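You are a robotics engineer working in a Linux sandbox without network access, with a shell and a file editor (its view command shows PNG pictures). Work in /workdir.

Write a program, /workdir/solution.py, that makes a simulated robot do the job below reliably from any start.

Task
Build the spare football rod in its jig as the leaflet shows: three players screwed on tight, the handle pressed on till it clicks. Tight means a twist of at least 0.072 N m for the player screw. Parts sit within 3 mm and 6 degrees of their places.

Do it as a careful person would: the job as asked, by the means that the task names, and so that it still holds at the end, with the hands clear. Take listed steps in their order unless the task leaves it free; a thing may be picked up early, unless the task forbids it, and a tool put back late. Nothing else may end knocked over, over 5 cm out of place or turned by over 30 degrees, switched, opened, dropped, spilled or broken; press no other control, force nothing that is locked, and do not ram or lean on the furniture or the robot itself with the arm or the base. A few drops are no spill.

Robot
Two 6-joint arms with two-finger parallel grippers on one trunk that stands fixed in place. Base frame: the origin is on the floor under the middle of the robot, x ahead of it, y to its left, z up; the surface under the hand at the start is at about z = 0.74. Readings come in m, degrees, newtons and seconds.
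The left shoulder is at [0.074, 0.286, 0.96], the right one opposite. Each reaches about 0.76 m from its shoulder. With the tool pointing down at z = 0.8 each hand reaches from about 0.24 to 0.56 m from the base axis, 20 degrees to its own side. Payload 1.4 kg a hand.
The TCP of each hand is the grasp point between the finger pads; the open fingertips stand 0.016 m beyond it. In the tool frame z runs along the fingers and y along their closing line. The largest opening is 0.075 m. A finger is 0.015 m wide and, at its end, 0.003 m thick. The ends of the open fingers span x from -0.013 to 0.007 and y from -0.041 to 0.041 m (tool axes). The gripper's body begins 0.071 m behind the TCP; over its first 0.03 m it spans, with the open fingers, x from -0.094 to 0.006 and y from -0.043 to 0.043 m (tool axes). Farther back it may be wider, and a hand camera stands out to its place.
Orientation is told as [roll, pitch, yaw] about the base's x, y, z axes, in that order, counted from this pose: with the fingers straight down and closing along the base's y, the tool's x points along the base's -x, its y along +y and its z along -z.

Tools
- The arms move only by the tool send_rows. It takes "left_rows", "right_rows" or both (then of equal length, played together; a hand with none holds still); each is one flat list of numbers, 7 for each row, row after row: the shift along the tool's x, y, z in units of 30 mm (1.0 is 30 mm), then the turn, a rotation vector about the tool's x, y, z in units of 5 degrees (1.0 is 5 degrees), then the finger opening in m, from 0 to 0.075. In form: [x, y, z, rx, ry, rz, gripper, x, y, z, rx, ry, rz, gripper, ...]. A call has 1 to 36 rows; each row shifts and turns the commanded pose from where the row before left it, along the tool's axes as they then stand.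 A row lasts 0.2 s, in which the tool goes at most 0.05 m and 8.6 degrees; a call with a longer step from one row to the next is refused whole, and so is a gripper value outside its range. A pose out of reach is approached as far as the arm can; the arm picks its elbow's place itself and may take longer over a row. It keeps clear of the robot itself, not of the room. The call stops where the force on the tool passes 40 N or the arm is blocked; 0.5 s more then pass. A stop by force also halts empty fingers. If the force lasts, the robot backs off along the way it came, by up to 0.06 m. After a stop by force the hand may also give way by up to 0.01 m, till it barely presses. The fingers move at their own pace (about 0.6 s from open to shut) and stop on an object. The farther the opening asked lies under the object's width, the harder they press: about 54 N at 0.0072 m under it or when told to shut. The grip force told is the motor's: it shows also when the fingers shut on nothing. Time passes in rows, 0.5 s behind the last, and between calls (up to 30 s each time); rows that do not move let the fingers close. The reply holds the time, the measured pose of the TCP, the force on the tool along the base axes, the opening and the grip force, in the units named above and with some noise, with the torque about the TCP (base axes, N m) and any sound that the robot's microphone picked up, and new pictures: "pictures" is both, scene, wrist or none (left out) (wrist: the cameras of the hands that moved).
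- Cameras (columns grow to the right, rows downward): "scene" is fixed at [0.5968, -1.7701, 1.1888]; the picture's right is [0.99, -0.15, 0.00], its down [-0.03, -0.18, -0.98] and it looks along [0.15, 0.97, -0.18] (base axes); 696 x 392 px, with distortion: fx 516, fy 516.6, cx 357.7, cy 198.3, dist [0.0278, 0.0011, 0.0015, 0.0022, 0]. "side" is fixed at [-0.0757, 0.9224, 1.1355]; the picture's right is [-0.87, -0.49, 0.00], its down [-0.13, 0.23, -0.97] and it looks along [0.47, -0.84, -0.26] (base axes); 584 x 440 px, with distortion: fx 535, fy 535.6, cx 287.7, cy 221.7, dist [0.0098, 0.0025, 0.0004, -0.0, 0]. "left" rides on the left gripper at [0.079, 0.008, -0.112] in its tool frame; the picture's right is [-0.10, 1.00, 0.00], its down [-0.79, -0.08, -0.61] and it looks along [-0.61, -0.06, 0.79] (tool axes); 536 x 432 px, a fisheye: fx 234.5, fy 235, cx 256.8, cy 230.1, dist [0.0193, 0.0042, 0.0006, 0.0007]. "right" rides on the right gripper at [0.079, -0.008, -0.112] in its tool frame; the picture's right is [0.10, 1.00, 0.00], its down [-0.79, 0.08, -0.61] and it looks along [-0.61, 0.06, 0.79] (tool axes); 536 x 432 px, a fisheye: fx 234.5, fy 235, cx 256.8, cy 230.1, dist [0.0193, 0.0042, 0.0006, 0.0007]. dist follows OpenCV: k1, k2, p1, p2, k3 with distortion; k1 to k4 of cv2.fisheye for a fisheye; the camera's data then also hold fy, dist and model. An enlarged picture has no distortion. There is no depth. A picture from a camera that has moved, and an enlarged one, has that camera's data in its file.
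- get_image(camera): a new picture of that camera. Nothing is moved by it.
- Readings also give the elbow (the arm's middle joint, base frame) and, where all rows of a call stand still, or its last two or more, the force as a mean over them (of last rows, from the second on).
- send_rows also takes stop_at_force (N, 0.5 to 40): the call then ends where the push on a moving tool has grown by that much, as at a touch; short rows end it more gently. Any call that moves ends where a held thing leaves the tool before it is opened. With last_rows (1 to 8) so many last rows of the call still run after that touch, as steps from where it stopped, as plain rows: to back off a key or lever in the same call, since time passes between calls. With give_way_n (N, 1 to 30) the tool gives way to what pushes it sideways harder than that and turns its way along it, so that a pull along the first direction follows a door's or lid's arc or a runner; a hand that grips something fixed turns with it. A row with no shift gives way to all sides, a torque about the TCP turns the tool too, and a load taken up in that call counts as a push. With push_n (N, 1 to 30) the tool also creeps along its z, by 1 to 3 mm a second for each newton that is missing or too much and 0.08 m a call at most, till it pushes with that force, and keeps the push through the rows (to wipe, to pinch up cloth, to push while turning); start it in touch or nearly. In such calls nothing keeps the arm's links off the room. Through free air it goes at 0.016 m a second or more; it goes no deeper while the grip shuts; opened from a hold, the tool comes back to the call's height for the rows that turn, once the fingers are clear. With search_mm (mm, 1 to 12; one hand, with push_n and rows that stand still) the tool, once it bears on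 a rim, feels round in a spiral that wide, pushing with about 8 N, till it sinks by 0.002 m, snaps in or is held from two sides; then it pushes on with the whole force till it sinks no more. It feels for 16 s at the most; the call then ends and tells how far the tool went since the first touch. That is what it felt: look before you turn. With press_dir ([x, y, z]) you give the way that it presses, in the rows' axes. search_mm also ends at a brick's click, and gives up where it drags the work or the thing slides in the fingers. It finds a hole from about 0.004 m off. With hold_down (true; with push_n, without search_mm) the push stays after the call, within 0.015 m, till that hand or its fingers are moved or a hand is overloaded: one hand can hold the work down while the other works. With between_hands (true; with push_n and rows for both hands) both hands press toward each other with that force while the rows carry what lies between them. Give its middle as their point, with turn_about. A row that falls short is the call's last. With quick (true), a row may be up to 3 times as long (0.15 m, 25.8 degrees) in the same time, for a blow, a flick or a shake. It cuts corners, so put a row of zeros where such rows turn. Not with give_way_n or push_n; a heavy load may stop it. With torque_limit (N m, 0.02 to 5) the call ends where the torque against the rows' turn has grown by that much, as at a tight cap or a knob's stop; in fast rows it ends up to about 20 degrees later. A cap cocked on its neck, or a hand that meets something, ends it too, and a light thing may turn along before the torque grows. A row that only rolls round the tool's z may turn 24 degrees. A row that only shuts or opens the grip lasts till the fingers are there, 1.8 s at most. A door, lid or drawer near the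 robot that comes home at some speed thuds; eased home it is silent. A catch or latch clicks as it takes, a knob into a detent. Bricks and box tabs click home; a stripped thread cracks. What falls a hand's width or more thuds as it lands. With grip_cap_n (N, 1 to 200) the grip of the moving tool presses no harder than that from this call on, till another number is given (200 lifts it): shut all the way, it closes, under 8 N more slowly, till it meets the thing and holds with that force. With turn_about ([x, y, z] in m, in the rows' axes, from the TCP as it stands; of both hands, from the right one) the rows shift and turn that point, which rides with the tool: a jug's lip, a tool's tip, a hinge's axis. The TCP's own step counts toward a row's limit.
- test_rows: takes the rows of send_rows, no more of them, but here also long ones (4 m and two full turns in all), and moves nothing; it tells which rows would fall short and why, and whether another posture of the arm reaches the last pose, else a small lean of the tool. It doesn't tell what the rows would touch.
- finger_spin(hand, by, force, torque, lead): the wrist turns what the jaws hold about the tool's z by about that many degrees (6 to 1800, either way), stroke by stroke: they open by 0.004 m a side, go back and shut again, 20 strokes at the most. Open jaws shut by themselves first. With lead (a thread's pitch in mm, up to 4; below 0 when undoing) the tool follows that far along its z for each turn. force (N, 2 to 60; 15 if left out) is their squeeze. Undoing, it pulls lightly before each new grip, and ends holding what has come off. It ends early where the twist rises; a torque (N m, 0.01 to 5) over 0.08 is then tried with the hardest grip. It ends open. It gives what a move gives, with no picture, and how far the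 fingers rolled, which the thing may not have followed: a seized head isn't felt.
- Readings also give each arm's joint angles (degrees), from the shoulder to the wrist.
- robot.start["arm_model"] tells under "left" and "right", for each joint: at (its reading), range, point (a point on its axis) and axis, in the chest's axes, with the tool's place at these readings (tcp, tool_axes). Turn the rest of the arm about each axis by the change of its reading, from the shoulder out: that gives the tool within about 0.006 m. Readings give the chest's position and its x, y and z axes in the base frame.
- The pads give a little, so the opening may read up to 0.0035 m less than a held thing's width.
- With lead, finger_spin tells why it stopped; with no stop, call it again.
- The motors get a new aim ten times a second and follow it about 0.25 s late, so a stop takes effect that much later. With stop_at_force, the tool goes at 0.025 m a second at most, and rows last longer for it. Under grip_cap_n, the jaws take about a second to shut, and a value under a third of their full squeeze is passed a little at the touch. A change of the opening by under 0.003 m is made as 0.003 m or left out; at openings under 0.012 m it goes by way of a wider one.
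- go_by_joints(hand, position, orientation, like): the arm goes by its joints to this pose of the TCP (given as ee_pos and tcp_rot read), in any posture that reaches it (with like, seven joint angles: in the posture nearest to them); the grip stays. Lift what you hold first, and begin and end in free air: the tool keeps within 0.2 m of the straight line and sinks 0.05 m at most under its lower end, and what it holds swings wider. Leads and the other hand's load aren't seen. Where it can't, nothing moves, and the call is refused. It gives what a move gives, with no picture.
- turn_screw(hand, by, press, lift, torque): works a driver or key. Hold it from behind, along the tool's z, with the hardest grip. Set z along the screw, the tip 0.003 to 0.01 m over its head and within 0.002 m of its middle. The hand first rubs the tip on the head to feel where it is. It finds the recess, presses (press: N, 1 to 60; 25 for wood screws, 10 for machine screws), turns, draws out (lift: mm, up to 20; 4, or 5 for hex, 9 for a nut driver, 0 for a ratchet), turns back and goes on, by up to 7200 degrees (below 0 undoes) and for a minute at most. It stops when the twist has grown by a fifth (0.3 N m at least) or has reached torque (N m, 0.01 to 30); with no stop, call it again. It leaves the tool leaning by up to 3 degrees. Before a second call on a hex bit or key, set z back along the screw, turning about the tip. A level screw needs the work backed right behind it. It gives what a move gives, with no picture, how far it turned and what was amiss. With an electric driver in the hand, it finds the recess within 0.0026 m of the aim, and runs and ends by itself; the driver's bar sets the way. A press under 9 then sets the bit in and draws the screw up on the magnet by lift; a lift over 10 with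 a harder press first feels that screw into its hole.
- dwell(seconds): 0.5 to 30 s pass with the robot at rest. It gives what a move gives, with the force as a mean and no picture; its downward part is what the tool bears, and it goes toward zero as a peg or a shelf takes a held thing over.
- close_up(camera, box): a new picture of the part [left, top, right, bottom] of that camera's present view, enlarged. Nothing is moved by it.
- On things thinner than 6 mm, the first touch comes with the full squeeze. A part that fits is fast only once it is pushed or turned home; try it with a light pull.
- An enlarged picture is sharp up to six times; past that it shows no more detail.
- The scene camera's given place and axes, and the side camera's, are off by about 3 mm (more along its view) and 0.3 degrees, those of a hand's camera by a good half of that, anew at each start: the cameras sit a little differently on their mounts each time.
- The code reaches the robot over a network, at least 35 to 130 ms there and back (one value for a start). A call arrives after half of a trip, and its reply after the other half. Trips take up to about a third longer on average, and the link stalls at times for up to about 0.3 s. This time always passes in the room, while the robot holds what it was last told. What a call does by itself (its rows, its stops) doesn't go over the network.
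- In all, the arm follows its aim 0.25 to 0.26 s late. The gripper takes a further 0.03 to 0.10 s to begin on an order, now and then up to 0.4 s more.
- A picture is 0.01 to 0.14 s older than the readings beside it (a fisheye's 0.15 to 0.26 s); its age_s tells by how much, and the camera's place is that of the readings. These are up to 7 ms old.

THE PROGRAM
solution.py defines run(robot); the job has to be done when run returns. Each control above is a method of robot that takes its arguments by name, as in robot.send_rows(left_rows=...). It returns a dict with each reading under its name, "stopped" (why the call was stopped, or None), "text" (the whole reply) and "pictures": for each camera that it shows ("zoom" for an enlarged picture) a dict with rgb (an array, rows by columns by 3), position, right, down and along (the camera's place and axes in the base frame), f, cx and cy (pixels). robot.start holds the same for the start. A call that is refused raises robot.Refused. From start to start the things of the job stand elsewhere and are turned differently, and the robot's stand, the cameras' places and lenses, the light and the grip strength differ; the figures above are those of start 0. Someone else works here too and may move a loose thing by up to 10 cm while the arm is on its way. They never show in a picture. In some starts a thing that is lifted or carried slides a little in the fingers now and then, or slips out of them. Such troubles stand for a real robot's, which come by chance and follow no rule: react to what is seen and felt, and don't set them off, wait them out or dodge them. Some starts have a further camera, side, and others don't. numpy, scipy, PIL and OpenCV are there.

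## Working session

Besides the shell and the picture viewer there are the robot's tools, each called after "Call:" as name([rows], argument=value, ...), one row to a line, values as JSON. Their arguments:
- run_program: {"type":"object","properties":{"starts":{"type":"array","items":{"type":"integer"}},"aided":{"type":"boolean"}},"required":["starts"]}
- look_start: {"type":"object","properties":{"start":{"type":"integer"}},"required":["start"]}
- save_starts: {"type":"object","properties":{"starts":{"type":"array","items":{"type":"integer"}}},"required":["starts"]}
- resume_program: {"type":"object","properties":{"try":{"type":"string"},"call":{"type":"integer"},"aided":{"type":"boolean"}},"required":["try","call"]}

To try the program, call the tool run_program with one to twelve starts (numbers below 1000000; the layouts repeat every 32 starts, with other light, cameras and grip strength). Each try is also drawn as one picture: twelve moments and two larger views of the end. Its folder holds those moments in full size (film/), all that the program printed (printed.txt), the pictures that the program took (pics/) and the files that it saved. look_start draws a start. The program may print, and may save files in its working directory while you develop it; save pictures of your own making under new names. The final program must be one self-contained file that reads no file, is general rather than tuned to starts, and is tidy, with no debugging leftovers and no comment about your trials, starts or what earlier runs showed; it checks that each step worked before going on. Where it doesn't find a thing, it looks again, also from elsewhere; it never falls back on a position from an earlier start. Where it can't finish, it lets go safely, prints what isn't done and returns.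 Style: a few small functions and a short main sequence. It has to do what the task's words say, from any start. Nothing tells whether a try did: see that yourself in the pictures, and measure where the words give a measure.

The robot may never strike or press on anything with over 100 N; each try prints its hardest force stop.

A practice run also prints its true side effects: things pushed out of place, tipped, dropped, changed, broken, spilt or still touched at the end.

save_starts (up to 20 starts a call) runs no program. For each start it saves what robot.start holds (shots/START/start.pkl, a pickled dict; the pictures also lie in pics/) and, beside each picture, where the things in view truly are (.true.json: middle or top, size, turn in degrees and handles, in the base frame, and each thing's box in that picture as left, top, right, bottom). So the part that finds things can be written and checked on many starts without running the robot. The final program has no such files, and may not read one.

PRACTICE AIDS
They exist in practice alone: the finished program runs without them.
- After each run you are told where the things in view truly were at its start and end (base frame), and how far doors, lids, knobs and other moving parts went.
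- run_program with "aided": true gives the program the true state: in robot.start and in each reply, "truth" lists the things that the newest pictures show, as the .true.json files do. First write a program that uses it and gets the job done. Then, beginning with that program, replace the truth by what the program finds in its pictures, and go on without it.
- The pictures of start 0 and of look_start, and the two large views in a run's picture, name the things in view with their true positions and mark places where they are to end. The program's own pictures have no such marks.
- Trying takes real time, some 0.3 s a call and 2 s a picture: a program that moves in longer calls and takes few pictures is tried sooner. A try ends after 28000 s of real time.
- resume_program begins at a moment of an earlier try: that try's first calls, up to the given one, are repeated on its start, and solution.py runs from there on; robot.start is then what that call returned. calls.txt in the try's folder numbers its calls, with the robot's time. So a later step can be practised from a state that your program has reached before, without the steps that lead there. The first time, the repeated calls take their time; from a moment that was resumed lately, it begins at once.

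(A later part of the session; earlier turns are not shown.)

```bash
cd /workdir; cat src/a*.py src/b*.py
```

```text
"""Builds the spare football rod in its jig: back halves, rod, front halves, screws, handle.

Everything is placed in the jig's frame: the origin lies on the rod's line in the middle nest,
x points to the players' heads, y along the rod to the stop and z up. Lengths are in m and angles
in degrees, but shapes are written in mm. Parts are found by fitting their outlines to the hand
cameras' pictures; the jig's outline tells each arm where it truly is.
"""
import collections
import contextlib
import copy
import itertools
import time

import cv2
import numpy as np
from scipy.spatial.transform import Rotation

MM = 0.001
X, Y, Z = np.eye(3)
DOWN = np.diag([-1.0, 1.0, -1.0])
TABLE, BOARD = -44 * MM, -14 * MM
NEAR, FAR = np.array([-0.22, -0.63]), np.array([0.3, 0.53])
BOARD_NEAR, BOARD_FAR = np.array([-0.092, -0.235]), np.array([0.05, 0.29])
NESTS = (190 * MM, 0.0, -190 * MM)


class Trouble(Exception):
    """A step did not work."""


class OutOfReach(Trouble):
    """The arm cannot make a move, and has not begun it."""


# ---------------------------------------------------------------- geometry

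def unit(v):
    v = np.asarray(v, float)
    return v / np.maximum(np.linalg.norm(v, axis=-1, keepdims=True), 1e-12)


def pose(R=np.eye(3), p=(0, 0, 0)):
    T = np.zeros(np.broadcast_shapes(np.shape(R)[:-2], np.shape(p)[:-1]) + (4, 4))
    T[..., :3, :3], T[..., :3, 3], T[..., 3, 3] = R, p, 1
    return T


def shift(x=0, y=0, z=0):
    return pose(p=np.stack(np.broadcast_arrays(x, y, z), -1))


def turn(axis, degrees):
    angle = np.radians(degrees)[..., None, None]
    cross = np.cross(np.eye(3), axis)
    return pose(np.eye(3) + np.sin(angle) * cross + (1 - np.cos(angle)) * cross @ cross)


def inv(T):
    R = np.swapaxes(T[..., :3, :3], -1, -2)
    return pose(R, -(R @ T[..., :3, 3:])[..., 0])


def apply(T, points):
    return np.asarray(points) @ np.swapaxes(T[..., :3, :3], -1, -2) + (T[:3, 3] if T.ndim == 2 else T[..., None, :3, 3])


def twist(move):
    """The pose that a shift and a rotation vector (radians) give."""
    return pose(Rotation.from_rotvec(move[..., 3:]).as_matrix(), move[..., :3])


def untwist(T):
    return np.concatenate([T[..., :3, 3], Rotation.from_matrix(T[..., :3, :3]).as_rotvec()], -1)


def apart(A, B):
    """Distance and angle between two poses."""
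    move = untwist(inv(A) @ B)
    return np.linalg.norm(move[..., :3], axis=-1), np.degrees(np.linalg.norm(move[..., 3:], axis=-1))


def between(A, B, steps):
    """Poses along the straight way from A to B, without A."""
    return A @ twist(np.outer(np.arange(1, steps + 1) / steps, untwist(inv(A) @ B)))


def heading(T):
    return np.degrees(np.arctan2(T[..., 1, 0], T[..., 0, 0]))


def carried(T):
    """The matrix that retells a small move of a frame for the frame that lies at T in it."""
    R = T[:3, :3].T
    return np.block([[R, -R @ np.cross(np.eye(3), T[:3, 3])], [np.zeros((3, 3)), R]])


def doubt(mm, degrees, T=np.eye(4)):
    """The covariance of a pose that lies at T in a frame that is unsure by so much along and about its axes."""
    spread = carried(T) * np.r_[np.ones(3) * mm * MM, np.radians(np.ones(3) * degrees)]
    return spread @ spread.T


def round_about(point, radius):
    return np.asarray(point) + radius * np.array([X, -X, Y, -Y])


def upward(T):
    """The steepest way along the jaws' faces."""
    return unit(Z - T[..., 2:3, 1] * T[..., :3, 1])


def hand_at(tip, yaw=0, tilt=0, lean=0):
    """The tool's pose with its fingertips at `tip`; tilt leans it over its camera, lean along its jaws."""
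    return pose(p=tip) @ turn(Z, yaw) @ turn(X, lean) @ turn(Y, -np.asarray(tilt)) @ pose(DOWN) @ shift(z=-TIP)


# ---------------------------------------------------------------- kinematics

TIP = 16 * MM
SHOULDERS = {'left': (0.06, 0.3, 0.96), 'right': (0.06, -0.3, 0.96)}
UPPER, FORE, CRANK = 0.264, np.hypot(0.06, 0.245), np.arctan2(0.06, 0.245)
LINKS = ((Z, (0, 0, 0)), (Y, (0.02, 0, 0)), (Y, (0, 0, UPPER)), (Y, (-0.06, 0, 0.245)), (-X, (0, 0, 0.074)), (Z, (0, 0, 0)))
FLANGE = np.array([0.044, 0, 0.1663])
LIMITS = np.array([[-100, -30, 28, -84, -84, -115], [100, 110, 162, 85, 84, 115]])


def frames(q):
    """The frame of each joint and of the tool, from the shoulder."""
    chain = [np.eye(4)]
    for k, (axis, offset) in enumerate(LINKS):
        chain.append(chain[-1] @ pose(p=offset) @ turn(axis, q[..., k]))
    return chain[1:] + [chain[-1] @ pose(p=FLANGE)]


def forward(q):
    return frames(q)[-1]


def inverse(T):
    """Joint angles for a tool pose told from the shoulder; out of reach, the elbow comes out straight."""
    wrist = T[..., :3, 3] - T[..., :3, :3] @ FLANGE
    yaw = np.degrees(np.arctan2(wrist[..., 1], wrist[..., 0]))
    local = turn(Z, -yaw) @ T
    pitch = np.arctan2(local[..., 0, 2], local[..., 2, 2]) % (2 * np.pi)
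    side = np.degrees(np.arcsin(np.clip(local[..., 1, 2], -1, 1)))
    roll = heading(turn(X, side) @ turn(Y, -np.degrees(pitch)) @ local)
    out = np.hypot(wrist[..., 0], wrist[..., 1]) - 0.02 - 0.074 * np.sin(pitch)
    up = wrist[..., 2] - 0.074 * np.cos(pitch)
    bend = np.arccos(np.clip((out ** 2 + up ** 2 - UPPER ** 2 - FORE ** 2) / (2 * UPPER * FORE), -1, 1))
    shoulder = np.degrees(np.arctan2(out, up) - np.arctan2(FORE * np.sin(bend), UPPER + FORE * np.cos(bend)))
    elbow = np.degrees(bend + CRANK)
    return np.stack([yaw, shoulder, elbow, np.degrees(pitch) - shoulder - elbow, side, roll], -1)


def jacobian(q):
    """The tool's small moves, in its own axes, for a degree of each joint."""
    return untwist(inv(forward(q)) @ forward(q + 0.01 * np.eye(6))).T / 0.01


def spare(q):
    """How many degrees the joints keep from their limits; of a stretched arm, 2.2 mm of reach count as one."""
    reach = np.sqrt(UPPER ** 2 + FORE ** 2 + 2 * UPPER * FORE * np.cos(np.radians(q[..., 2]) - CRANK))
    return np.minimum(np.minimum(q - LIMITS[0], LIMITS[1] - q).min(-1), (0.5123 - reach) / 0.0022)


# ---------------------------------------------------------------- outlines and how they are fitted

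ANY, DARK, LIGHT = (0, 0, 0), (-.58, -.58, -.58), (.58, .58, .58)
BLUE, WARM, RED, STEEL = (-.9, -.2, .5), (.7, 0, -.7), (.5, -.9, -.4), (.9, .1, -.45)


class Shape:
    """A thing's edges and solid boxes. An edge point holds its place, its tangent, the normals of the two
    faces that meet there, the radius of their fillet and how the thing's colour differs from what lies behind."""

    def __init__(self, step=2.0):
        self.step, self.rows, self.solids, self.dark = step, np.zeros((0, 16)), [], []

    def add(self, points, tangent, n1, n2, radius, tone):
        columns = [points * MM, tangent, n1, n2, [radius * MM], tone]
        self.rows = np.vstack([self.rows, np.hstack([np.broadcast_to(c, (len(points), np.shape(c)[-1])) for c in columns])])

    def edge(self, a, b, n1, n2, radius=0, tone=ANY, step=None):
        a, b = np.array(a, float), np.array(b, float)
        n = max(1, int(np.linalg.norm(b - a) / (step or self.step) + 0.37))
        self.add(a + np.outer((np.arange(n) + 0.5) / n, b - a), unit(b - a), unit(n1), unit(n2), radius, tone)

    def solid(self, a, b, inset=0):
        self.solids.append(np.array([np.minimum(a, b) + inset, np.maximum(a, b) - inset]) * MM)

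    def box(self, a, b, radius=0, tone=ANY, step=None):
        self.solid(a, b, 0.35 * radius)
        if tone == DARK:
            self.dark.append(self.solids[-1])
        corner = np.array([np.minimum(a, b) + radius, np.maximum(a, b) - radius], float)
        for (j, k), sj, sk in itertools.product(((1, 2), (2, 0), (0, 1)), (0, 1), (0, 1)):
            ends = corner.copy()
            ends[:, j], ends[:, k] = corner[sj, j], corner[sk, k]
            self.edge(*ends, np.eye(3)[j] * (2 * sj - 1), np.eye(3)[k] * (2 * sk - 1), radius, tone, step)

    def ring(self, centre, radius, normal=Z, tone=ANY, n=16, hole=False):
        """The rim of a round face, or of a hole in a face."""
        u = unit(np.cross(normal, (0.3, 0.5, 0.7)))
        angle = np.arange(n)[:, None] * 2 * np.pi / n
        out = np.cos(angle) * u + np.sin(angle) * np.cross(normal, u)
        self.add(centre + radius * out, np.cross(normal, out), normal, unit(normal + 0.01 * out) if hole else out, 0, tone)

    def tube(self, a, b, radius, tone=ANY, step=None):
        u = unit(np.cross(np.subtract(b, a), (0.3, 0.5, 0.7)))
        v = np.cross(unit(np.subtract(b, a)), u)
        for n1, n2 in ((u, v), (v, -u), (-u, -v), (-v, u)):
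            self.edge(a, b, n1, n2, radius, tone, step)


def project(lens, points):
    """The pixels of points that are told in the camera's own axes."""
    off = np.maximum(np.linalg.norm(points[..., :2], axis=-1, keepdims=True), 1e-9)
    if lens.get('model') == 'fisheye':
        angle = np.arctan2(off, points[..., 2:])
        out = angle * np.polyval(np.r_[lens['dist'][::-1], 1], angle ** 2)
    else:
        out = off / np.maximum(points[..., 2:], MM)
    return points[..., :2] / off * out * (lens['f'], lens.get('fy', lens['f'])) + (lens['cx'], lens['cy'])


def sample(image, pixels):
    return cv2.remap(image, pixels.astype(np.float32), None, cv2.INTER_LINEAR, borderMode=cv2.BORDER_REPLICATE)


class View:
    """A picture, the pose `eye` of its camera, and the pixels that the hand leaves `free`."""

    def __init__(self, picture, eye):
        self.lens, self.eye, self.marks = picture, eye, None
        self.rgb = picture['rgb'].astype(np.float32)
        self.free = np.zeros(self.rgb.shape[:2], np.uint8)
        self.free[3:-3, 3:-3] = 1

    def project(self, points):
        return project(self.lens, (points - self.eye[:3, 3]) @ self.eye[:3, :3])

    def sees(self, pixels):
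        rows, columns = self.free.shape
        return self.free[np.clip(pixels[..., 1], 0, rows - 1).astype(int), np.clip(pixels[..., 0], 0, columns - 1).astype(int)] > 0

    def cover(self, points, margin):
        """Leaves out what the hull of these points hides."""
        hull = cv2.convexHull(np.clip(self.project(points), -3000, 3000).astype(np.int32))
        cv2.fillConvexPoly(self.free, hull, 0)
        cv2.polylines(self.free, [hull], True, 0, 2 * margin)

    def without(self, things, floor=TABLE):
        """A copy that also leaves out what these things cover; what makes up the floor itself covers nothing."""
        view = copy.copy(self)
        view.free = self.free.copy()
        for T, (low, high) in ((T, solid) for shape, T in things for solid in shape.solids):
            points = apply(T, grid(low - 3 * MM, high + 3 * MM, 0.05))
            ahead = apply(inv(self.eye), points)[:, 2] > 0.03
            if ahead.any() and points[:, 2].max() > floor + 4 * MM:
                view.cover(points[ahead], 1)
        return view

    def plan(self, low, high, z, step):
        """The level plane at z as seen from above: its points, their colours and which of them are in view."""
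        x, y = np.meshgrid(np.arange(low[0], high[0], step), np.arange(low[1], high[1], step), indexing='ij')
        points = np.stack([x, y, np.full(x.shape, z)], -1)
        pixels = self.project(points)
        return points, sample(self.rgb, pixels), self.sees(pixels)


def behind(points, eye, solids, inset):
    """Which of the points one of the boxes hides from the eye."""
    if not len(solids):
        return np.zeros(len(points), bool)
    t = (np.array(solids) + [[inset], [-inset]] - points[:, None, None]) / ((eye - points)[:, None, None] + 1e-12)
    near, far = t.min(2).max(2), t.max(2).min(2)
    return ((near < far) & (far > 0) & (near < 1)).any(1)


def outline(view, shape, T, others=()):
    """The edge points that show when the shape lies at T: place on the shape, pixel, outward normal, tone."""
    eye = apply(inv(T), view.eye[:3, 3])
    rows = shape.rows[view.sees(view.project(apply(T, shape.rows[:, :3])))]
    points, tangent, n1, n2, radius, tone = np.split(rows, [3, 6, 9, 12, 13], 1)
    ray = unit(eye - points)
    f1, f2 = (n1 * ray).sum(1), (n2 * ray).sum(1)
    rim, hole = f1 * f2 < 0, ((n1 * n2).sum(1) > 0.99) & (f1 > 0.15)
    crease = (np.minimum(f1, f2) > 0.12) & (radius[:, 0] == 0)
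    out = unit(np.cross(tangent, ray))
    out *= np.sign((out * np.where(hole[:, None], n2 - n1, n1 + n2)).sum(1, keepdims=True) + 1e-15)
    points = points + radius * out
    pixels = view.project(apply(T, points))
    normal = unit(view.project(apply(T, points + 0.1 * MM * tangent)) - pixels)[:, ::-1] * (1, -1)
    normal *= np.sign((normal * (view.project(apply(T, points + 0.1 * MM * out)) - pixels)).sum(1, keepdims=True))
    keep = (rim | hole | crease) & view.sees(pixels) & (np.abs((ray * tangent).sum(1)) < 0.96)
    keep[keep] = ~behind(points[keep], eye, shape.solids, 0.25 * MM)
    black = keep & (tone == DARK).all(1) & ~hole
    keep[black] = ~behind((points + 0.6 * MM * out)[black], (points - 0.03 * ray)[black], shape.dark, 0)
    for other, place in others:
        keep[keep] = ~behind(apply(inv(place) @ T, points[keep]), apply(inv(place), view.eye[:3, 3]), other.solids, -0.5 * MM)
    return points[keep], pixels[keep], normal[keep], (tone * (rim | hole)[:, None])[keep]


def motion(view, T, points, pixels):
    """How the points' pixels follow each of the six small moves of the shape."""
    return np.moveaxis(view.project(apply(T @ twist(np.eye(6) * 1e-5), points)) - pixels, 0, -1) / 1e-5


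def contrast(step, tone):
    """How much a colour step, inside less outside, looks like the edge that is expected."""
    return np.where(tone.any(-1), np.maximum((step * tone).sum(-1), 0), 0.7 * np.linalg.norm(step, axis=-1))


def search(view, shape, T, unsure, others=(), tries=1500):
    """Places a shape roughly: ever narrower random tries, scored on ever sharper copies of the picture."""
    rng = np.random.default_rng(0)
    seen = outline(view, shape, T, others)
    if len(seen[0]) < 10:
        return T
    pick = rng.permutation(len(seen[0]))[:160]
    points, pixels, normal, tone = (part[pick] for part in seen)
    spread = np.linalg.cholesky(unsure)
    follow = motion(view, T, points, pixels) @ spread
    width = np.sqrt((follow ** 2).sum((1, 2)).mean() / 2)
    moves = np.vstack([np.zeros(6), rng.normal(size=(tries, 6))])
    for shrink in (0.4, 0.2, 0.1, 0.05):
        blur = float(np.clip(width * shrink * 0.5, 1.2, 7))
        image = cv2.GaussianBlur(view.rgb, (0, 0), blur * 0.7)
        at = pixels + np.einsum('nij,mj->mni', follow, moves)
        strength = contrast(sample(image, at - blur * normal) - sample(image, at + blur * normal), tone)
        best = moves[np.argsort(0.003 * (moves ** 2).sum(1) - (strength / (strength + 40)).mean(1))[:15]]
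        moves = np.vstack([best, best[rng.integers(15, size=tries // 2)] + rng.normal(size=(tries // 2, 6)) * shrink])
    return T @ twist(spread @ best[0])


def peaks(view, pixels, normal, tone, reach):
    """The edges of the picture that lie across each outline point: their offsets and strengths (0 to 1)."""
    k = np.arange(-reach - 2, reach + 3)
    line = pixels[:, None] + k[:, None] * normal[:, None]
    colour = sum(sample(view.rgb, line + side * normal[:, None, ::-1] * (1, -1)) for side in (-1.5, 0, 1.5)) / 3
    step = contrast(colour[:, :-2] - colour[:, 2:], tone[:, None])
    before, here, after = step[:, :-2], step[:, 1:-1], step[:, 2:]
    top = (here >= before) & (here > after) & (here > 4)
    offset = k[2:-2] + 0.5 * (after - before) / np.maximum(2 * here - before - after, 1e-6)
    return top * offset, top * here / (here + 15) * np.sqrt(here / (here.max(1, keepdims=True) + 1e-6))


def fit(view, shape, T, unsure, others=(), rough=True):
    """Places a shape on the picture's edges. Gives its pose, the share of its outline that was found,
    and the information that the picture holds about the pose."""
    start, prior = T, np.linalg.inv(unsure)
    if rough:
        T = search(view, shape, T, unsure, others)
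    for reach in (8, 5, 3):
        points, pixels, normal, tone = outline(view, shape, T, others)
        if len(points) < 10:
            return start, 0.0, np.zeros((6, 6))
        follow = np.einsum('ni,nij->nj', normal, motion(view, T, points, pixels))
        offset, strength = peaks(view, pixels, normal, tone, reach)
        gone, move = untwist(inv(start) @ T), np.zeros(6)
        for width in np.geomspace(reach * 0.6, max(0.6, reach * 0.2), 6):
            weight = strength * np.exp(-0.5 * ((offset - (follow @ move)[:, None]) / width) ** 2)
            weight /= (weight.sum(1, keepdims=True) + 0.15) * max(1.0, width) ** 2
            information = follow.T * weight.sum(1) @ follow
            move = np.linalg.solve(information + prior, follow.T @ (weight * offset).sum(1) - prior @ gone)
        T = T @ twist(move)
    found = ((np.abs(offset - (follow @ move)[:, None]) < 1.3) & (strength > 0.25)).any(1)
    return T, found.mean(), information
```

```bash
cd /workdir; cat src/c*.py src/d*.py
```

```text
# ---------------------------------------------------------------- the things' shapes

def jig_shape():
    shape = Shape(3)
    for y in np.array(NESTS) / MM:
        for side in (1, -1):
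            shape.box((-21.9, y + side * 15.5, -14), (22.45, y + side * 20.4, -8.75), 0.9, DARK)
            shape.box((17.55, y + side * 11.4, -14), (22.45, y + side * 15.5, -8.75), 0.9, DARK)
            shape.box((-76.55, y + side * 11.5, -14), (-62.15, y + side * 15.95, -2.75), 0.9, DARK)
        shape.box((-81.45, y - 15.95, -14), (-76.55, y + 15.95, -2.75), 0.9, DARK)
        shape.box((-76.55, y - 11, -14), (-58, y + 11, -8), 0.7, DARK)
    for y in (-222, 246):
        shape.solid((-93, y, -44), (50, y + 32, -32))
    shape.box((-92, -234.9, -32), (50, 289.9, -14), 1.6, ANY, 6)
    shape.box((-19.8, 270.8, -14), (20, 287.9, 13.8), 1.5, WARM)
    return shape


def half_shape(up):
    """A player's front (up = 1) or back (-1) half, from the rod's line on its parting face, head to x."""
    shape, top = Shape(), up * 14
    shape.box((-76, -10.9, 0), (-61.4, 10.9, up * 8), 0.2, DARK)
    shape.box((-61.4, -7.75, 0), (-37.1, 7.75, up * 6.6), 1.4, BLUE)
    shape.box((-37.1, -12.5, 0), (-22.2, 12.5, up * 10.5), 1.7, LIGHT)
    shape.solid((-22.2, -15, up * 8.2), (17, 15, top))
    shape.solid((17, -8, 0), (34, 8, up * 7))
    for x, out in ((-22.2, -X), (17, X)):
        groove = out[0] * 8.2
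        shape.solid((x, -15, 0), (groove, 15, top))
        shape.edge((x, -15, 0), (x, 15, 0), out, -up * Z, 0, BLUE)
        shape.edge((x, -15, top), (x, 15, top), out, up * Z, 0, BLUE)
        shape.edge((groove, -15, 0), (groove, 15, 0), -out, -up * Z)
        for side in (1, -1):
            shape.edge((x, side * 15, 0), (x, side * 15, top), out, side * Y, 0, BLUE)
            shape.edge((x, side * 15, 0), (groove, side * 15, 0), -up * Z, side * Y, 0, BLUE)
    for side in (1, -1):
        shape.edge((-22.2, side * 15, top), (17, side * 15, top), up * Z, side * Y, 0, BLUE)
    if up > 0:
        shape.ring((0, 0, 14), 2.7, Z, DARK, 16, hole=True)
        for x, out in ((-18.7, -X), (-13.4, X)):
            shape.edge((x, -14, 14), (x, 14, 14), Z, Z + 0.01 * out, 0, LIGHT, 1.5)
    else:
        shape.ring((0, 0, -7.7), 3.8, Z, WARM, 16, hole=True)
        shape.ring((26.1, 0, 0), 9.85, Z, ANY, 24)
    return shape


def handle_shape():
    """The handle, from its middle, with the bore to x."""
    shape = Shape(3)
    sides = turn(X, np.arange(-1, 8) * 45.0)[:, :3, 1]
    corners = turn(X, np.arange(9) * 45.0 - 22.5)[:, :3, 1] / np.cos(np.pi / 8)
    for before, side, a, b in zip(sides, sides[1:], corners, corners[1:]):
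        shape.edge(15.6 * a - 45.9 * X, 15.6 * a + 48.1 * X, before, side, 0, WARM, 5)
        for out, length, radius in ((X, 48.1, 14.2), (-X, 45.9, 12)):
            shape.edge(15.6 * a + length * out, 15.6 * b + length * out, side, side + out, 0, WARM)
            shape.edge(radius * a + 50 * out, radius * b + 50 * out, out, side + out, 0, WARM)
    shape.solid((-47, -15, -6.4), (47, 15, 6.4))
    shape.solid((-47, -10.9, -10.9), (47, 10.9, 10.9))
    shape.solid((-47, -6.4, -15), (47, 6.4, 15))
    return shape


def rod_shape():
    """The rod, from its middle hole, with the plain end to x. It mirrors the room: only its holes and its ring show well."""
    shape = Shape(1.5)
    shape.solid((-330, -7.4, -3), (270, 7.4, 3))
    shape.solid((-330, -5.6, -5.6), (270, 5.6, 5.6))
    shape.solid((-330, -3, -7.4), (270, 3, 7.4))
    shape.tube((-284.6, 0, 0), (-274.7, 0, 0), 8, RED)
    out = turn(X, np.arange(0, 360, 12.0))[:, :3, 1]
    for x, away in ((-284.6, -X), (-274.7, X)):
        shape.add(x * X + 8 * out, np.cross(X, out), out, unit(out + 0.01 * away), 0, RED)
    away = turn(Z, np.arange(0, 360, 15.0))[:, :3, 0]
    out = away * Y * 3 / 8 + np.sqrt(1 - (away[:, 1:2] * 3 / 8) ** 2) * Z
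    for x in np.array(NESTS) / MM:
        shape.add(8 * out + (x + 3 * away) * X, unit(np.cross(out, away)), out, unit(out + 0.01 * away), 0, ANY)
    return shape


def end_shape():
    """The end of the rod that stands out of the jig, in the jig's frame."""
    shape = Shape(2)
    shape.tube((0, -328.5, 0), (0, -240, 0), 8)
    shape.tube((0, -284.6, 0), (0, -274.7, 0), 8, RED, 0.7)
    shape.ring((0, -330, 0), 6.8, -Y, ANY, 48)
    out = turn(Y, np.arange(0, 360, 8.0))[:, :3, 0]
    for y, away in ((-284.6, -Y), (-274.7, Y)):
        shape.add(y * Y + 8 * out, np.cross(Y, out), out, unit(out + 0.01 * away), 0, RED)
    return shape


def rest_shape(shape):
    """Adds the rod's rest to a shape, in the frame of the rod that lies in it."""
    shape.box((-230, -16, -22), (170, 16, -18), 1.5, WARM, 4)
    for x, side in itertools.product((-230, 150), (1, -1)):
        shape.box((x, side * 8, -18), (x + 20, side * 16, 0.9), 0.5, WARM)
    return shape


def screw_shape():
    """A screw, from the top of its head, with the tip to x."""
    shape = Shape(1)
    shape.tube((1, 0, 0), (4, 0, 0), 4.45, ANY, 0.5)
    shape.tube((4.5, 0, 0), (30.3, 0, 0), 2.4, ANY, 0.7)
    for x, radius, normal, tone in ((0, 3.4, -X, ANY), (4, 4.45, X, ANY), (31, 1.85, X, STEEL)):
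        shape.ring((x, 0, 0), radius, normal, tone, 24)
    shape.solid((0.3, -3.3, -3.3), (3.9, 3.3, 3.3))
    shape.solid((4, -1.8, -1.8), (30.8, 1.8, 1.8))
    return shape


def block_shape(*boxes, tone=WARM):
    shape = Shape(4)
    for low, high in boxes:
        shape.box(low, high, 0, tone)
    return shape


def tips_shape(opening):
    """The fingertips as the hand's own camera sees them."""
    shape = Shape(1)
    for side in (1, -1):
        y = side * opening / MM / 2
        shape.edge((6, y + side * 3, 14), (6, y + side * 6.5, -10), X, side * Y, 0, DARK)
        shape.edge((6, y + side * 0.5, 16), (6, y + side * 2.5, 16), X, Z, 0, DARK, 0.25)
        shape.edge((-8, y, 13), (-30, y, -9), -side * Y, Z - X, 0, DARK)
    return shape


JIG, BACK, FRONT, HANDLE, SCREW = jig_shape(), half_shape(-1), half_shape(1), handle_shape(), screw_shape()
ROD_HOME = turn(Z, 90)
ROD, ROD_END, ROD_REST, RESTING_ROD = rod_shape(), end_shape(), rest_shape(Shape()), rest_shape(rod_shape())
SCREW_BLOCK = block_shape(((-20, -50, -20), (20, 50, 0)))
TOOL_BLOCK = block_shape(((-52, -35, -70), (52, 35, 0)))
TOOL_BLOCK.solid((-23, -23, 0), (23, 23, 162))
SCREWDRIVER = block_shape(((-50, -17, -15), (55, 17, 17)), ((55, -7, -15), (160, 7, 4)))
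LEAFLET = block_shape(*(((20 * k, -222, 0), (200, 222, 35 * k + 25)) for k in range(8)))
UNSEEN = block_shape(((-300, -750, 0), (250, 650, 40)), ((230, -750, 0), (400, 650, 270)), ((0, -560, 0), (130, -400, 235)))
FINGER = np.array([(x, y, z) for z, back, thick in ((16, -6, 3), (-12, -34, 6.5), (-35, -63, 15), (-44, -94, 19), (-71, -94, 30))
                   for x in (6, back) for y in (0, thick)]) * MM
PALM = np.array(list(itertools.product((-94, 6), (-62, 62), (-71, -130)))) * MM
CAMERA = np.array([79, 0, -112]) * MM


def grid(low, high, step):
    """Points on the faces of a box."""
    points = np.array(list(itertools.product(*(np.linspace(a, b, int(np.ceil((b - a) / step)) + 1) for a, b in zip(low, high)))))
    return points[(np.isclose(points, low) | np.isclose(points, high)).any(1)]


def finger_skin(heights):
    back, thick = (np.interp(-np.array(heights) * MM, -FINGER[3::4, 2], FINGER[3::4, k]) for k in (0, 1))
    return np.array([(x, y, z * MM) for z, b, t in zip(heights, back, thick) for x in np.linspace(6 * MM, b, 4) for y in (0, t)])


BLADE, SHANK = finger_skin((16, 13, 10, 6, 2, -3, -8, -14)), finger_skin((-21, -28, -35, -40, -44, -55, -66))
WRIST = np.vstack([grid((-0.094, -0.048, -0.105), (0.006, 0.048, -0.071), 0.034), grid((-0.075, -0.03, -0.2), (-0.013, 0.03, -0.13), 0.035),
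                   CAMERA + grid((-0.012, -0.02, -0.012), (0.012, 0.02, 0.012), 0.024), CAMERA - (0.04, 0, 0)])
FOREARM, WRIST_MOTOR = grid((-0.095, -0.03, 0.07), (-0.025, 0.03, 0.28), 0.07), grid((-0.1, -0.033, 0.04), (0.03, 0.033, 0.11), 0.045)


def finger(side, opening, points=FINGER):
    return (points + opening / 2 * Y) * (1, side, 1)


# ---------------------------------------------------------------- an arm

STICTION = np.array([0.28, 0.85, 0.5, 0.35, 0.45, 0.45])
PLAY = np.array([0.18, 0, 0, 0, 0, 0.2])
STIFFNESS = np.array([80, 80, 70, 20, 10, 10])
FLAT = np.array([1, 1, 0, 0, 0, 1])
SHAKE = np.array([0, 0, 0, 0, 1.5, 1.5])
DRIFT = doubt(1.0, 0.4)
STRIDE = np.array([1.5, 1.5, 1.5, 2.5, 2.5, 3.5])
BASE, OFFSET, SAG, MOUNT, REST = (slice(a, b) for a, b in ((0, 3), (3, 9), (9, 12), (12, 18), (18, 24)))


def camera_axes(picture):
    return Rotation.from_matrix(np.array([picture['right'], picture['down'], picture['along']]).T).as_matrix()


def yielding(q, load):
    """How far the joints yield when the tool exerts a load: a force, and the point on the tool where it acts."""
    force = load[0] @ forward(q)[:3, :3]
    return np.degrees(np.degrees(np.r_[force, np.cross(load[1], force)] @ jacobian(q)) / STIFFNESS)


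class Arm:
    """An arm with its camera. Its readings are off, so a Kalman filter, fed with views of the jig and the fingers,
    keeps an `error`: the shoulder's place, the joints' offsets and sag, the camera's seat, and a rest that drifts."""

    def __init__(self, robot, hand):
        self.robot, self.hand, self.opening, self.parked = robot, hand, 0.075, False
        self.side, self.heard = 1 if hand == 'left' else -1, ''
        self.held, self.hold, self.wide = None, np.eye(4), 0.075
        self.error = np.r_[np.subtract(SHOULDERS[hand], (0.5, 0.15, 0.74 - TABLE)), np.zeros(6), 0.15, 0.5, 0.8, np.zeros(12)]
        self.unsure = np.diag(np.r_[0.1, 0.1, 0.005, 1, 1, 1, 3, 3, 3, 0.3, 0.4, 0.4,
                                    np.diag(doubt((2, 2, 3), 0.35)) ** 0.5, np.diag(DRIFT) ** 0.5] ** 2)
        self.q, self.slack = None, np.zeros(6)
        self.read(robot.start)
        self.command, self.aim, self.load = forward(self.q), self.q, np.zeros((2, 3))
        self.lens = robot.start['pictures'][hand]
        self.seat = pose(self.told[:3, :3].T @ camera_axes(self.lens), CAMERA + self.side * 7.7 * MM * Y)

    def call(self, control, **arguments):
        try:
            reply = getattr(self.robot, control)(**arguments)
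        except self.robot.Refused as refusal:
            raise Trouble('the robot refused: %s' % refusal)
        self.heard += str(reply.get('heard') or '')
        return reply

    def read(self, reply):
        self.reply, self.width = reply, reply[self.hand + '_grip_width']
        R = Rotation.from_euler('xyz', reply[self.hand + '_tcp_rot'], degrees=True).as_matrix()
        self.told = pose(R @ DOWN, reply[self.hand + '_ee_pos'])
        q = inverse(pose(p=-np.array(SHOULDERS[self.hand])) @ self.told)
        if self.q is not None:
            self.slack = np.clip(self.slack - (q - self.q), -PLAY, PLAY)
            distance, angle = apart(forward(self.q), forward(q))
            keep = np.r_[np.ones(18), np.full(6, np.exp(-(distance + angle * 0.003) / 0.2))]
            self.error *= keep
            self.unsure *= np.outer(keep, keep)
            self.unsure[REST, REST] += DRIFT * (1 - keep[-1] ** 2) + doubt(0.2, 0.05)
        self.q = q
        self.carry()

    def carry(self):
        if self.held:
            self.held.T = self.tool @ self.hold

    def bend(self, q, error):
        """What the joints' true angles have beyond their readings."""
        return error[..., OFFSET] + error[..., SAG] * np.sin(np.radians(q[..., 1:4].cumsum(-1))) @ np.eye(6)[1:4]

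    def at(self, q, error=None):
        """Where the tool truly is at these readings."""
        error = self.error if error is None else error
        return pose(p=error[..., BASE]) @ forward(q + self.bend(q, error)) @ twist(error[..., REST])

    def joints(self, T):
        """The readings at which the tool truly is at T."""
        q = inverse(pose(p=-self.error[BASE]) @ T @ inv(twist(self.error[REST])))
        return q - self.bend(q - self.bend(q, self.error), self.error)

    @property
    def tool(self):
        return self.at(self.q + self.slack)

    def mount(self, error):
        return self.seat @ twist(error[..., MOUNT])

    def camera(self, error):
        return self.at(self.q + self.slack, error) @ self.mount(error)

    def effect(self, shown):
        """How a pose that depends on `error` follows each part of it."""
        return untwist(inv(shown(self.error)) @ shown(self.error + 1e-6 * np.eye(24))).T / 1e-6

    def doubt_of(self, T):
        """How unsure the arm is of where a thing that lies at T shows in its pictures."""
        effect = self.effect(lambda error: inv(self.camera(error)) @ T)
        return effect @ self.unsure @ effect.T

    def learn(self, shown, seen, information):
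        """Takes in the pose `seen` that a picture gives for what `shown` works out from the error."""
        noise = np.linalg.inv(information + np.linalg.inv(doubt(1000, 300))) + doubt(0.1, 0.05)
        before = self.error.copy()
        for _ in range(3):
            effect = self.effect(shown)
            gain = self.unsure @ effect.T @ np.linalg.inv(effect @ self.unsure @ effect.T + noise)
            self.error = before + gain @ (untwist(inv(shown(self.error)) @ seen) + effect @ (self.error - before))
        self.unsure -= gain @ effect @ self.unsure
        self.carry()

    def reaches(self, q):
        """Whether these readings keep within the joints' ranges and off the beam under the shoulders."""
        x, _, z = np.moveaxis(apply(forward(q), [(-0.044, 0, -0.06), CAMERA]), -1, 0)
        return (spare(q) > 0) & (np.hypot(x + 0.01, np.maximum(z + 0.182, 0)) > (0.205, 0.15)).all(-1)

    def rows(self, way):
        """The rows that lead the commanded pose through these poses. The robot rounds each; the next makes up for it."""
        rows, command = [], self.command
        for goal in way:
            distance, angle = apart(command, goal)
            for T in between(command, goal, int(max(distance / 0.048, angle / 8.4)) + 1):
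                move = untwist(inv(command) @ T)
                move = np.r_[move[:3].round(4), np.radians(np.degrees(move[3:]).round(2))]
                command = command @ twist(move)
                rows.append((np.r_[move[:3] / 0.03, np.degrees(move[3:]) / 5, self.opening], command))
        return rows

    def send(self, aims, opening=None, load=None, **options):
        """Commands joint angles, one after the other, ahead by as much as the joints yield to the load, which changes evenly."""
        self.opening = self.opening if opening is None else opening
        aims = np.atleast_2d(aims)
        loads = np.linspace(self.load, self.load if load is None else load, len(aims) + 1)[1:]
        rows = self.rows(forward(aims + [yielding(*both) for both in zip(aims, loads)]))
        if spare(aims).min() < min(-2.5, spare(self.aim) - 1):
            raise OutOfReach('a pose is out of reach')
        for first in range(0, len(rows), 36):
            numbers, commands = map(np.array, zip(*rows[first:first + 36]))
            order = {self.hand + '_rows': numbers.ravel().tolist()}
            if apart(self.command, commands)[0].max() > 0.03 and 'fall short' in self.call('test_rows', **order)['text']:
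                raise OutOfReach('the arm cannot go that way')
            self.read(self.call('send_rows', **order, **options))
            self.command, self.load = commands[-1], loads[-1]
            self.aim = aims[-1] if first + 36 >= len(rows) else self.q
            if self.reply['stopped']:
                reason = self.reply['stopped']
                self.relax()
                raise Trouble('the arm was stopped: %s' % reason)
            if self.held and self.width < 2 * MM:
                raise Trouble('it slipped out of the hand')

    def relax(self):
        """Commands the very pose that is read."""
        self.command, self.aim, self.load = forward(self.q), self.q, np.zeros((2, 3))
        self.read(self.call('go_by_joints', hand=self.hand, position=self.reply[self.hand + '_ee_pos'],
                            orientation=self.reply[self.hand + '_tcp_rot']))

    def follow(self, way, **options):
        """Goes through these readings, each joint commanded ahead by as much as it sticks."""
        aims, lead, rest = [], np.clip(self.aim - self.q, -STICTION, STICTION), self.q + self.slack
        for q in way:
            moving = np.abs(q - rest) > 0.1
            lead = np.where(moving, np.sign(q - rest) * (0.9 * STICTION + PLAY), lead)
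            rest = np.where(moving, q, rest)
            aims.append(q + lead)
        self.send(aims, **options)

    def glide(self, T, step=0.012):
        """Goes straight to T."""
        distance, angle = apart(self.tool, T)
        self.follow(self.joints(between(self.tool, T, int(max(distance / step, angle / 5)) + 1)))

    def rise(self, way, step=0.012):
        """Takes the tool up; where it cannot go straight, the shoulder lifts it."""
        try:
            self.glide(pose(p=way) @ self.tool, step)
        except OutOfReach:
            self.follow(self.q - np.outer(np.arange(1, 6), np.eye(6)[1]))

    def peck(self, goal, hold, back):
        """Backs off and comes afresh, always in the same manner, so that the frame at `hold` on the tool misses the goal
        by much the same each time; gives that miss. The first joint is too coarse for small steps: the wrist stands in."""
        q, top = (self.joints(pose(p=step) @ goal @ inv(hold)) for step in (0 * back, back))
        lead = np.where(np.abs(q - top) > 0.3, 0.8 * np.sign(q - top) * STICTION, -0.17 * SHAKE)
        gap = self.q[0] + self.slack[0] - q[0]
        if abs(gap) < 0.35 and lead[0] == 0:
            follow = carried(hold) @ jacobian(q) * np.array([[1], [1], [1], [0.02], [0.02], [0.05]])
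            step = np.r_[self.aim[0] - q[0], -gap * np.linalg.lstsq(follow[:, 1:], follow[:, 0], rcond=None)[0]]
        else:
            step = np.eye(6)[0] * -np.sign(gap) * (lead[0] == 0) * (0.8 * STICTION + PLAY)
        way = [top - lead + SHAKE] * 2 + [top - lead] * 2 + list(np.linspace(top, q, 5)[1:] + lead)
        self.send(way + step)
        return untwist(inv(goal) @ self.tool @ hold)

    def land(self, T, tolerance, touch=False):
        """Brings the tool to T, within the tolerance if a few tries do it; with `touch`, its fingertips feel for the table there."""
        tip, miss = pose(T[:3, :3].T, TIP * Z), np.zeros(6)
        learnt = FLAT if touch else np.ones(6)
        for gain in (0.7, 0.5, 0.4, 0.3, 0.3, 0.3):
            miss += gain * learnt * (self.peck(T @ tip @ twist(-miss) @ shift(z=-5 * MM * touch), tip, 20 * MM * upward(T)) - miss)
            if np.linalg.norm((untwist(inv(T @ tip) @ self.tool @ tip) * learnt)[:3]) < tolerance:
                break

    def grip(self, opening, force=200):
        self.send([self.aim] * 3, opening, grip_cap_n=force)

    def look(self, points=None, margin=12):
        """The camera's whole picture, or an enlarged one of these points."""
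        time.sleep(0.25)
        if points is None:
            picture = self.call('get_image', camera=self.hand)['pictures'][self.hand]
        else:
            size = np.array(self.lens['rgb'].shape[1::-1])
            pixels = np.clip(project(self.lens, apply(inv(self.camera(self.error)), points)), 0, size)
            half = np.clip(np.ptp(pixels, axis=0).max() / 2 + margin, 40, 150)
            middle = np.clip((pixels.min(0) + pixels.max(0)) / 2, half * 0.8, size - half * 0.8)
            box = np.clip([middle - half, middle + half], 0, size).astype(int).ravel().tolist()
            picture = self.call('close_up', camera=self.hand, box=box)['pictures']['zoom']
        aside = pose((self.told @ self.seat)[:3, :3].T @ camera_axes(picture))
        view = View(picture, self.camera(self.error) @ aside)
        view.aside, margin = aside, int(picture['f'] / 90) + 1
        for side, k in itertools.product((1, -1), (0, 4, 8, 12)):
            view.cover(apply(self.tool, finger(side, self.width)[k:k + 8]), margin)
        view.cover(apply(self.tool, PALM), margin)
        return view

    def fix(self, view, others=(), shape=JIG, guess=np.eye(4), unsure=None):
        """Finds the jig in the view and learns from it where the tool is; says whether that worked."""
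        unsure = 2 * self.doubt_of(np.eye(4)) if unsure is None else unsure
        if len(outline(view, shape, guess, others)[0]) < 35:
            return False
        seen, share, information = fit(view, shape, guess, unsure, others)
        note('fix', view, Thing(shape, guess), seen, share)
        if share < 0.55:
            return False
        self.learn(lambda error: inv(self.camera(error)), inv(self.camera(self.error)) @ seen, information / 4)
        view.eye = self.camera(self.error) @ view.aside
        return True

    def find_fingers(self):
        """Learns from the open fingertips how the camera truly sits on the hand."""
        view = self.look(apply(self.tool, [(0, side * 0.045, z) for side in (1, -1) for z in (TIP, -0.02)]))
        view.free[3:-3, 3:-3] = 1
        seen, share, information = fit(view, tips_shape(self.width), self.tool, doubt(2, 0.3))
        if share > 0.6:
            self.learn(lambda error: inv(self.mount(error)), inv(self.camera(self.error)) @ seen, information / 16)
        return share > 0.6
```

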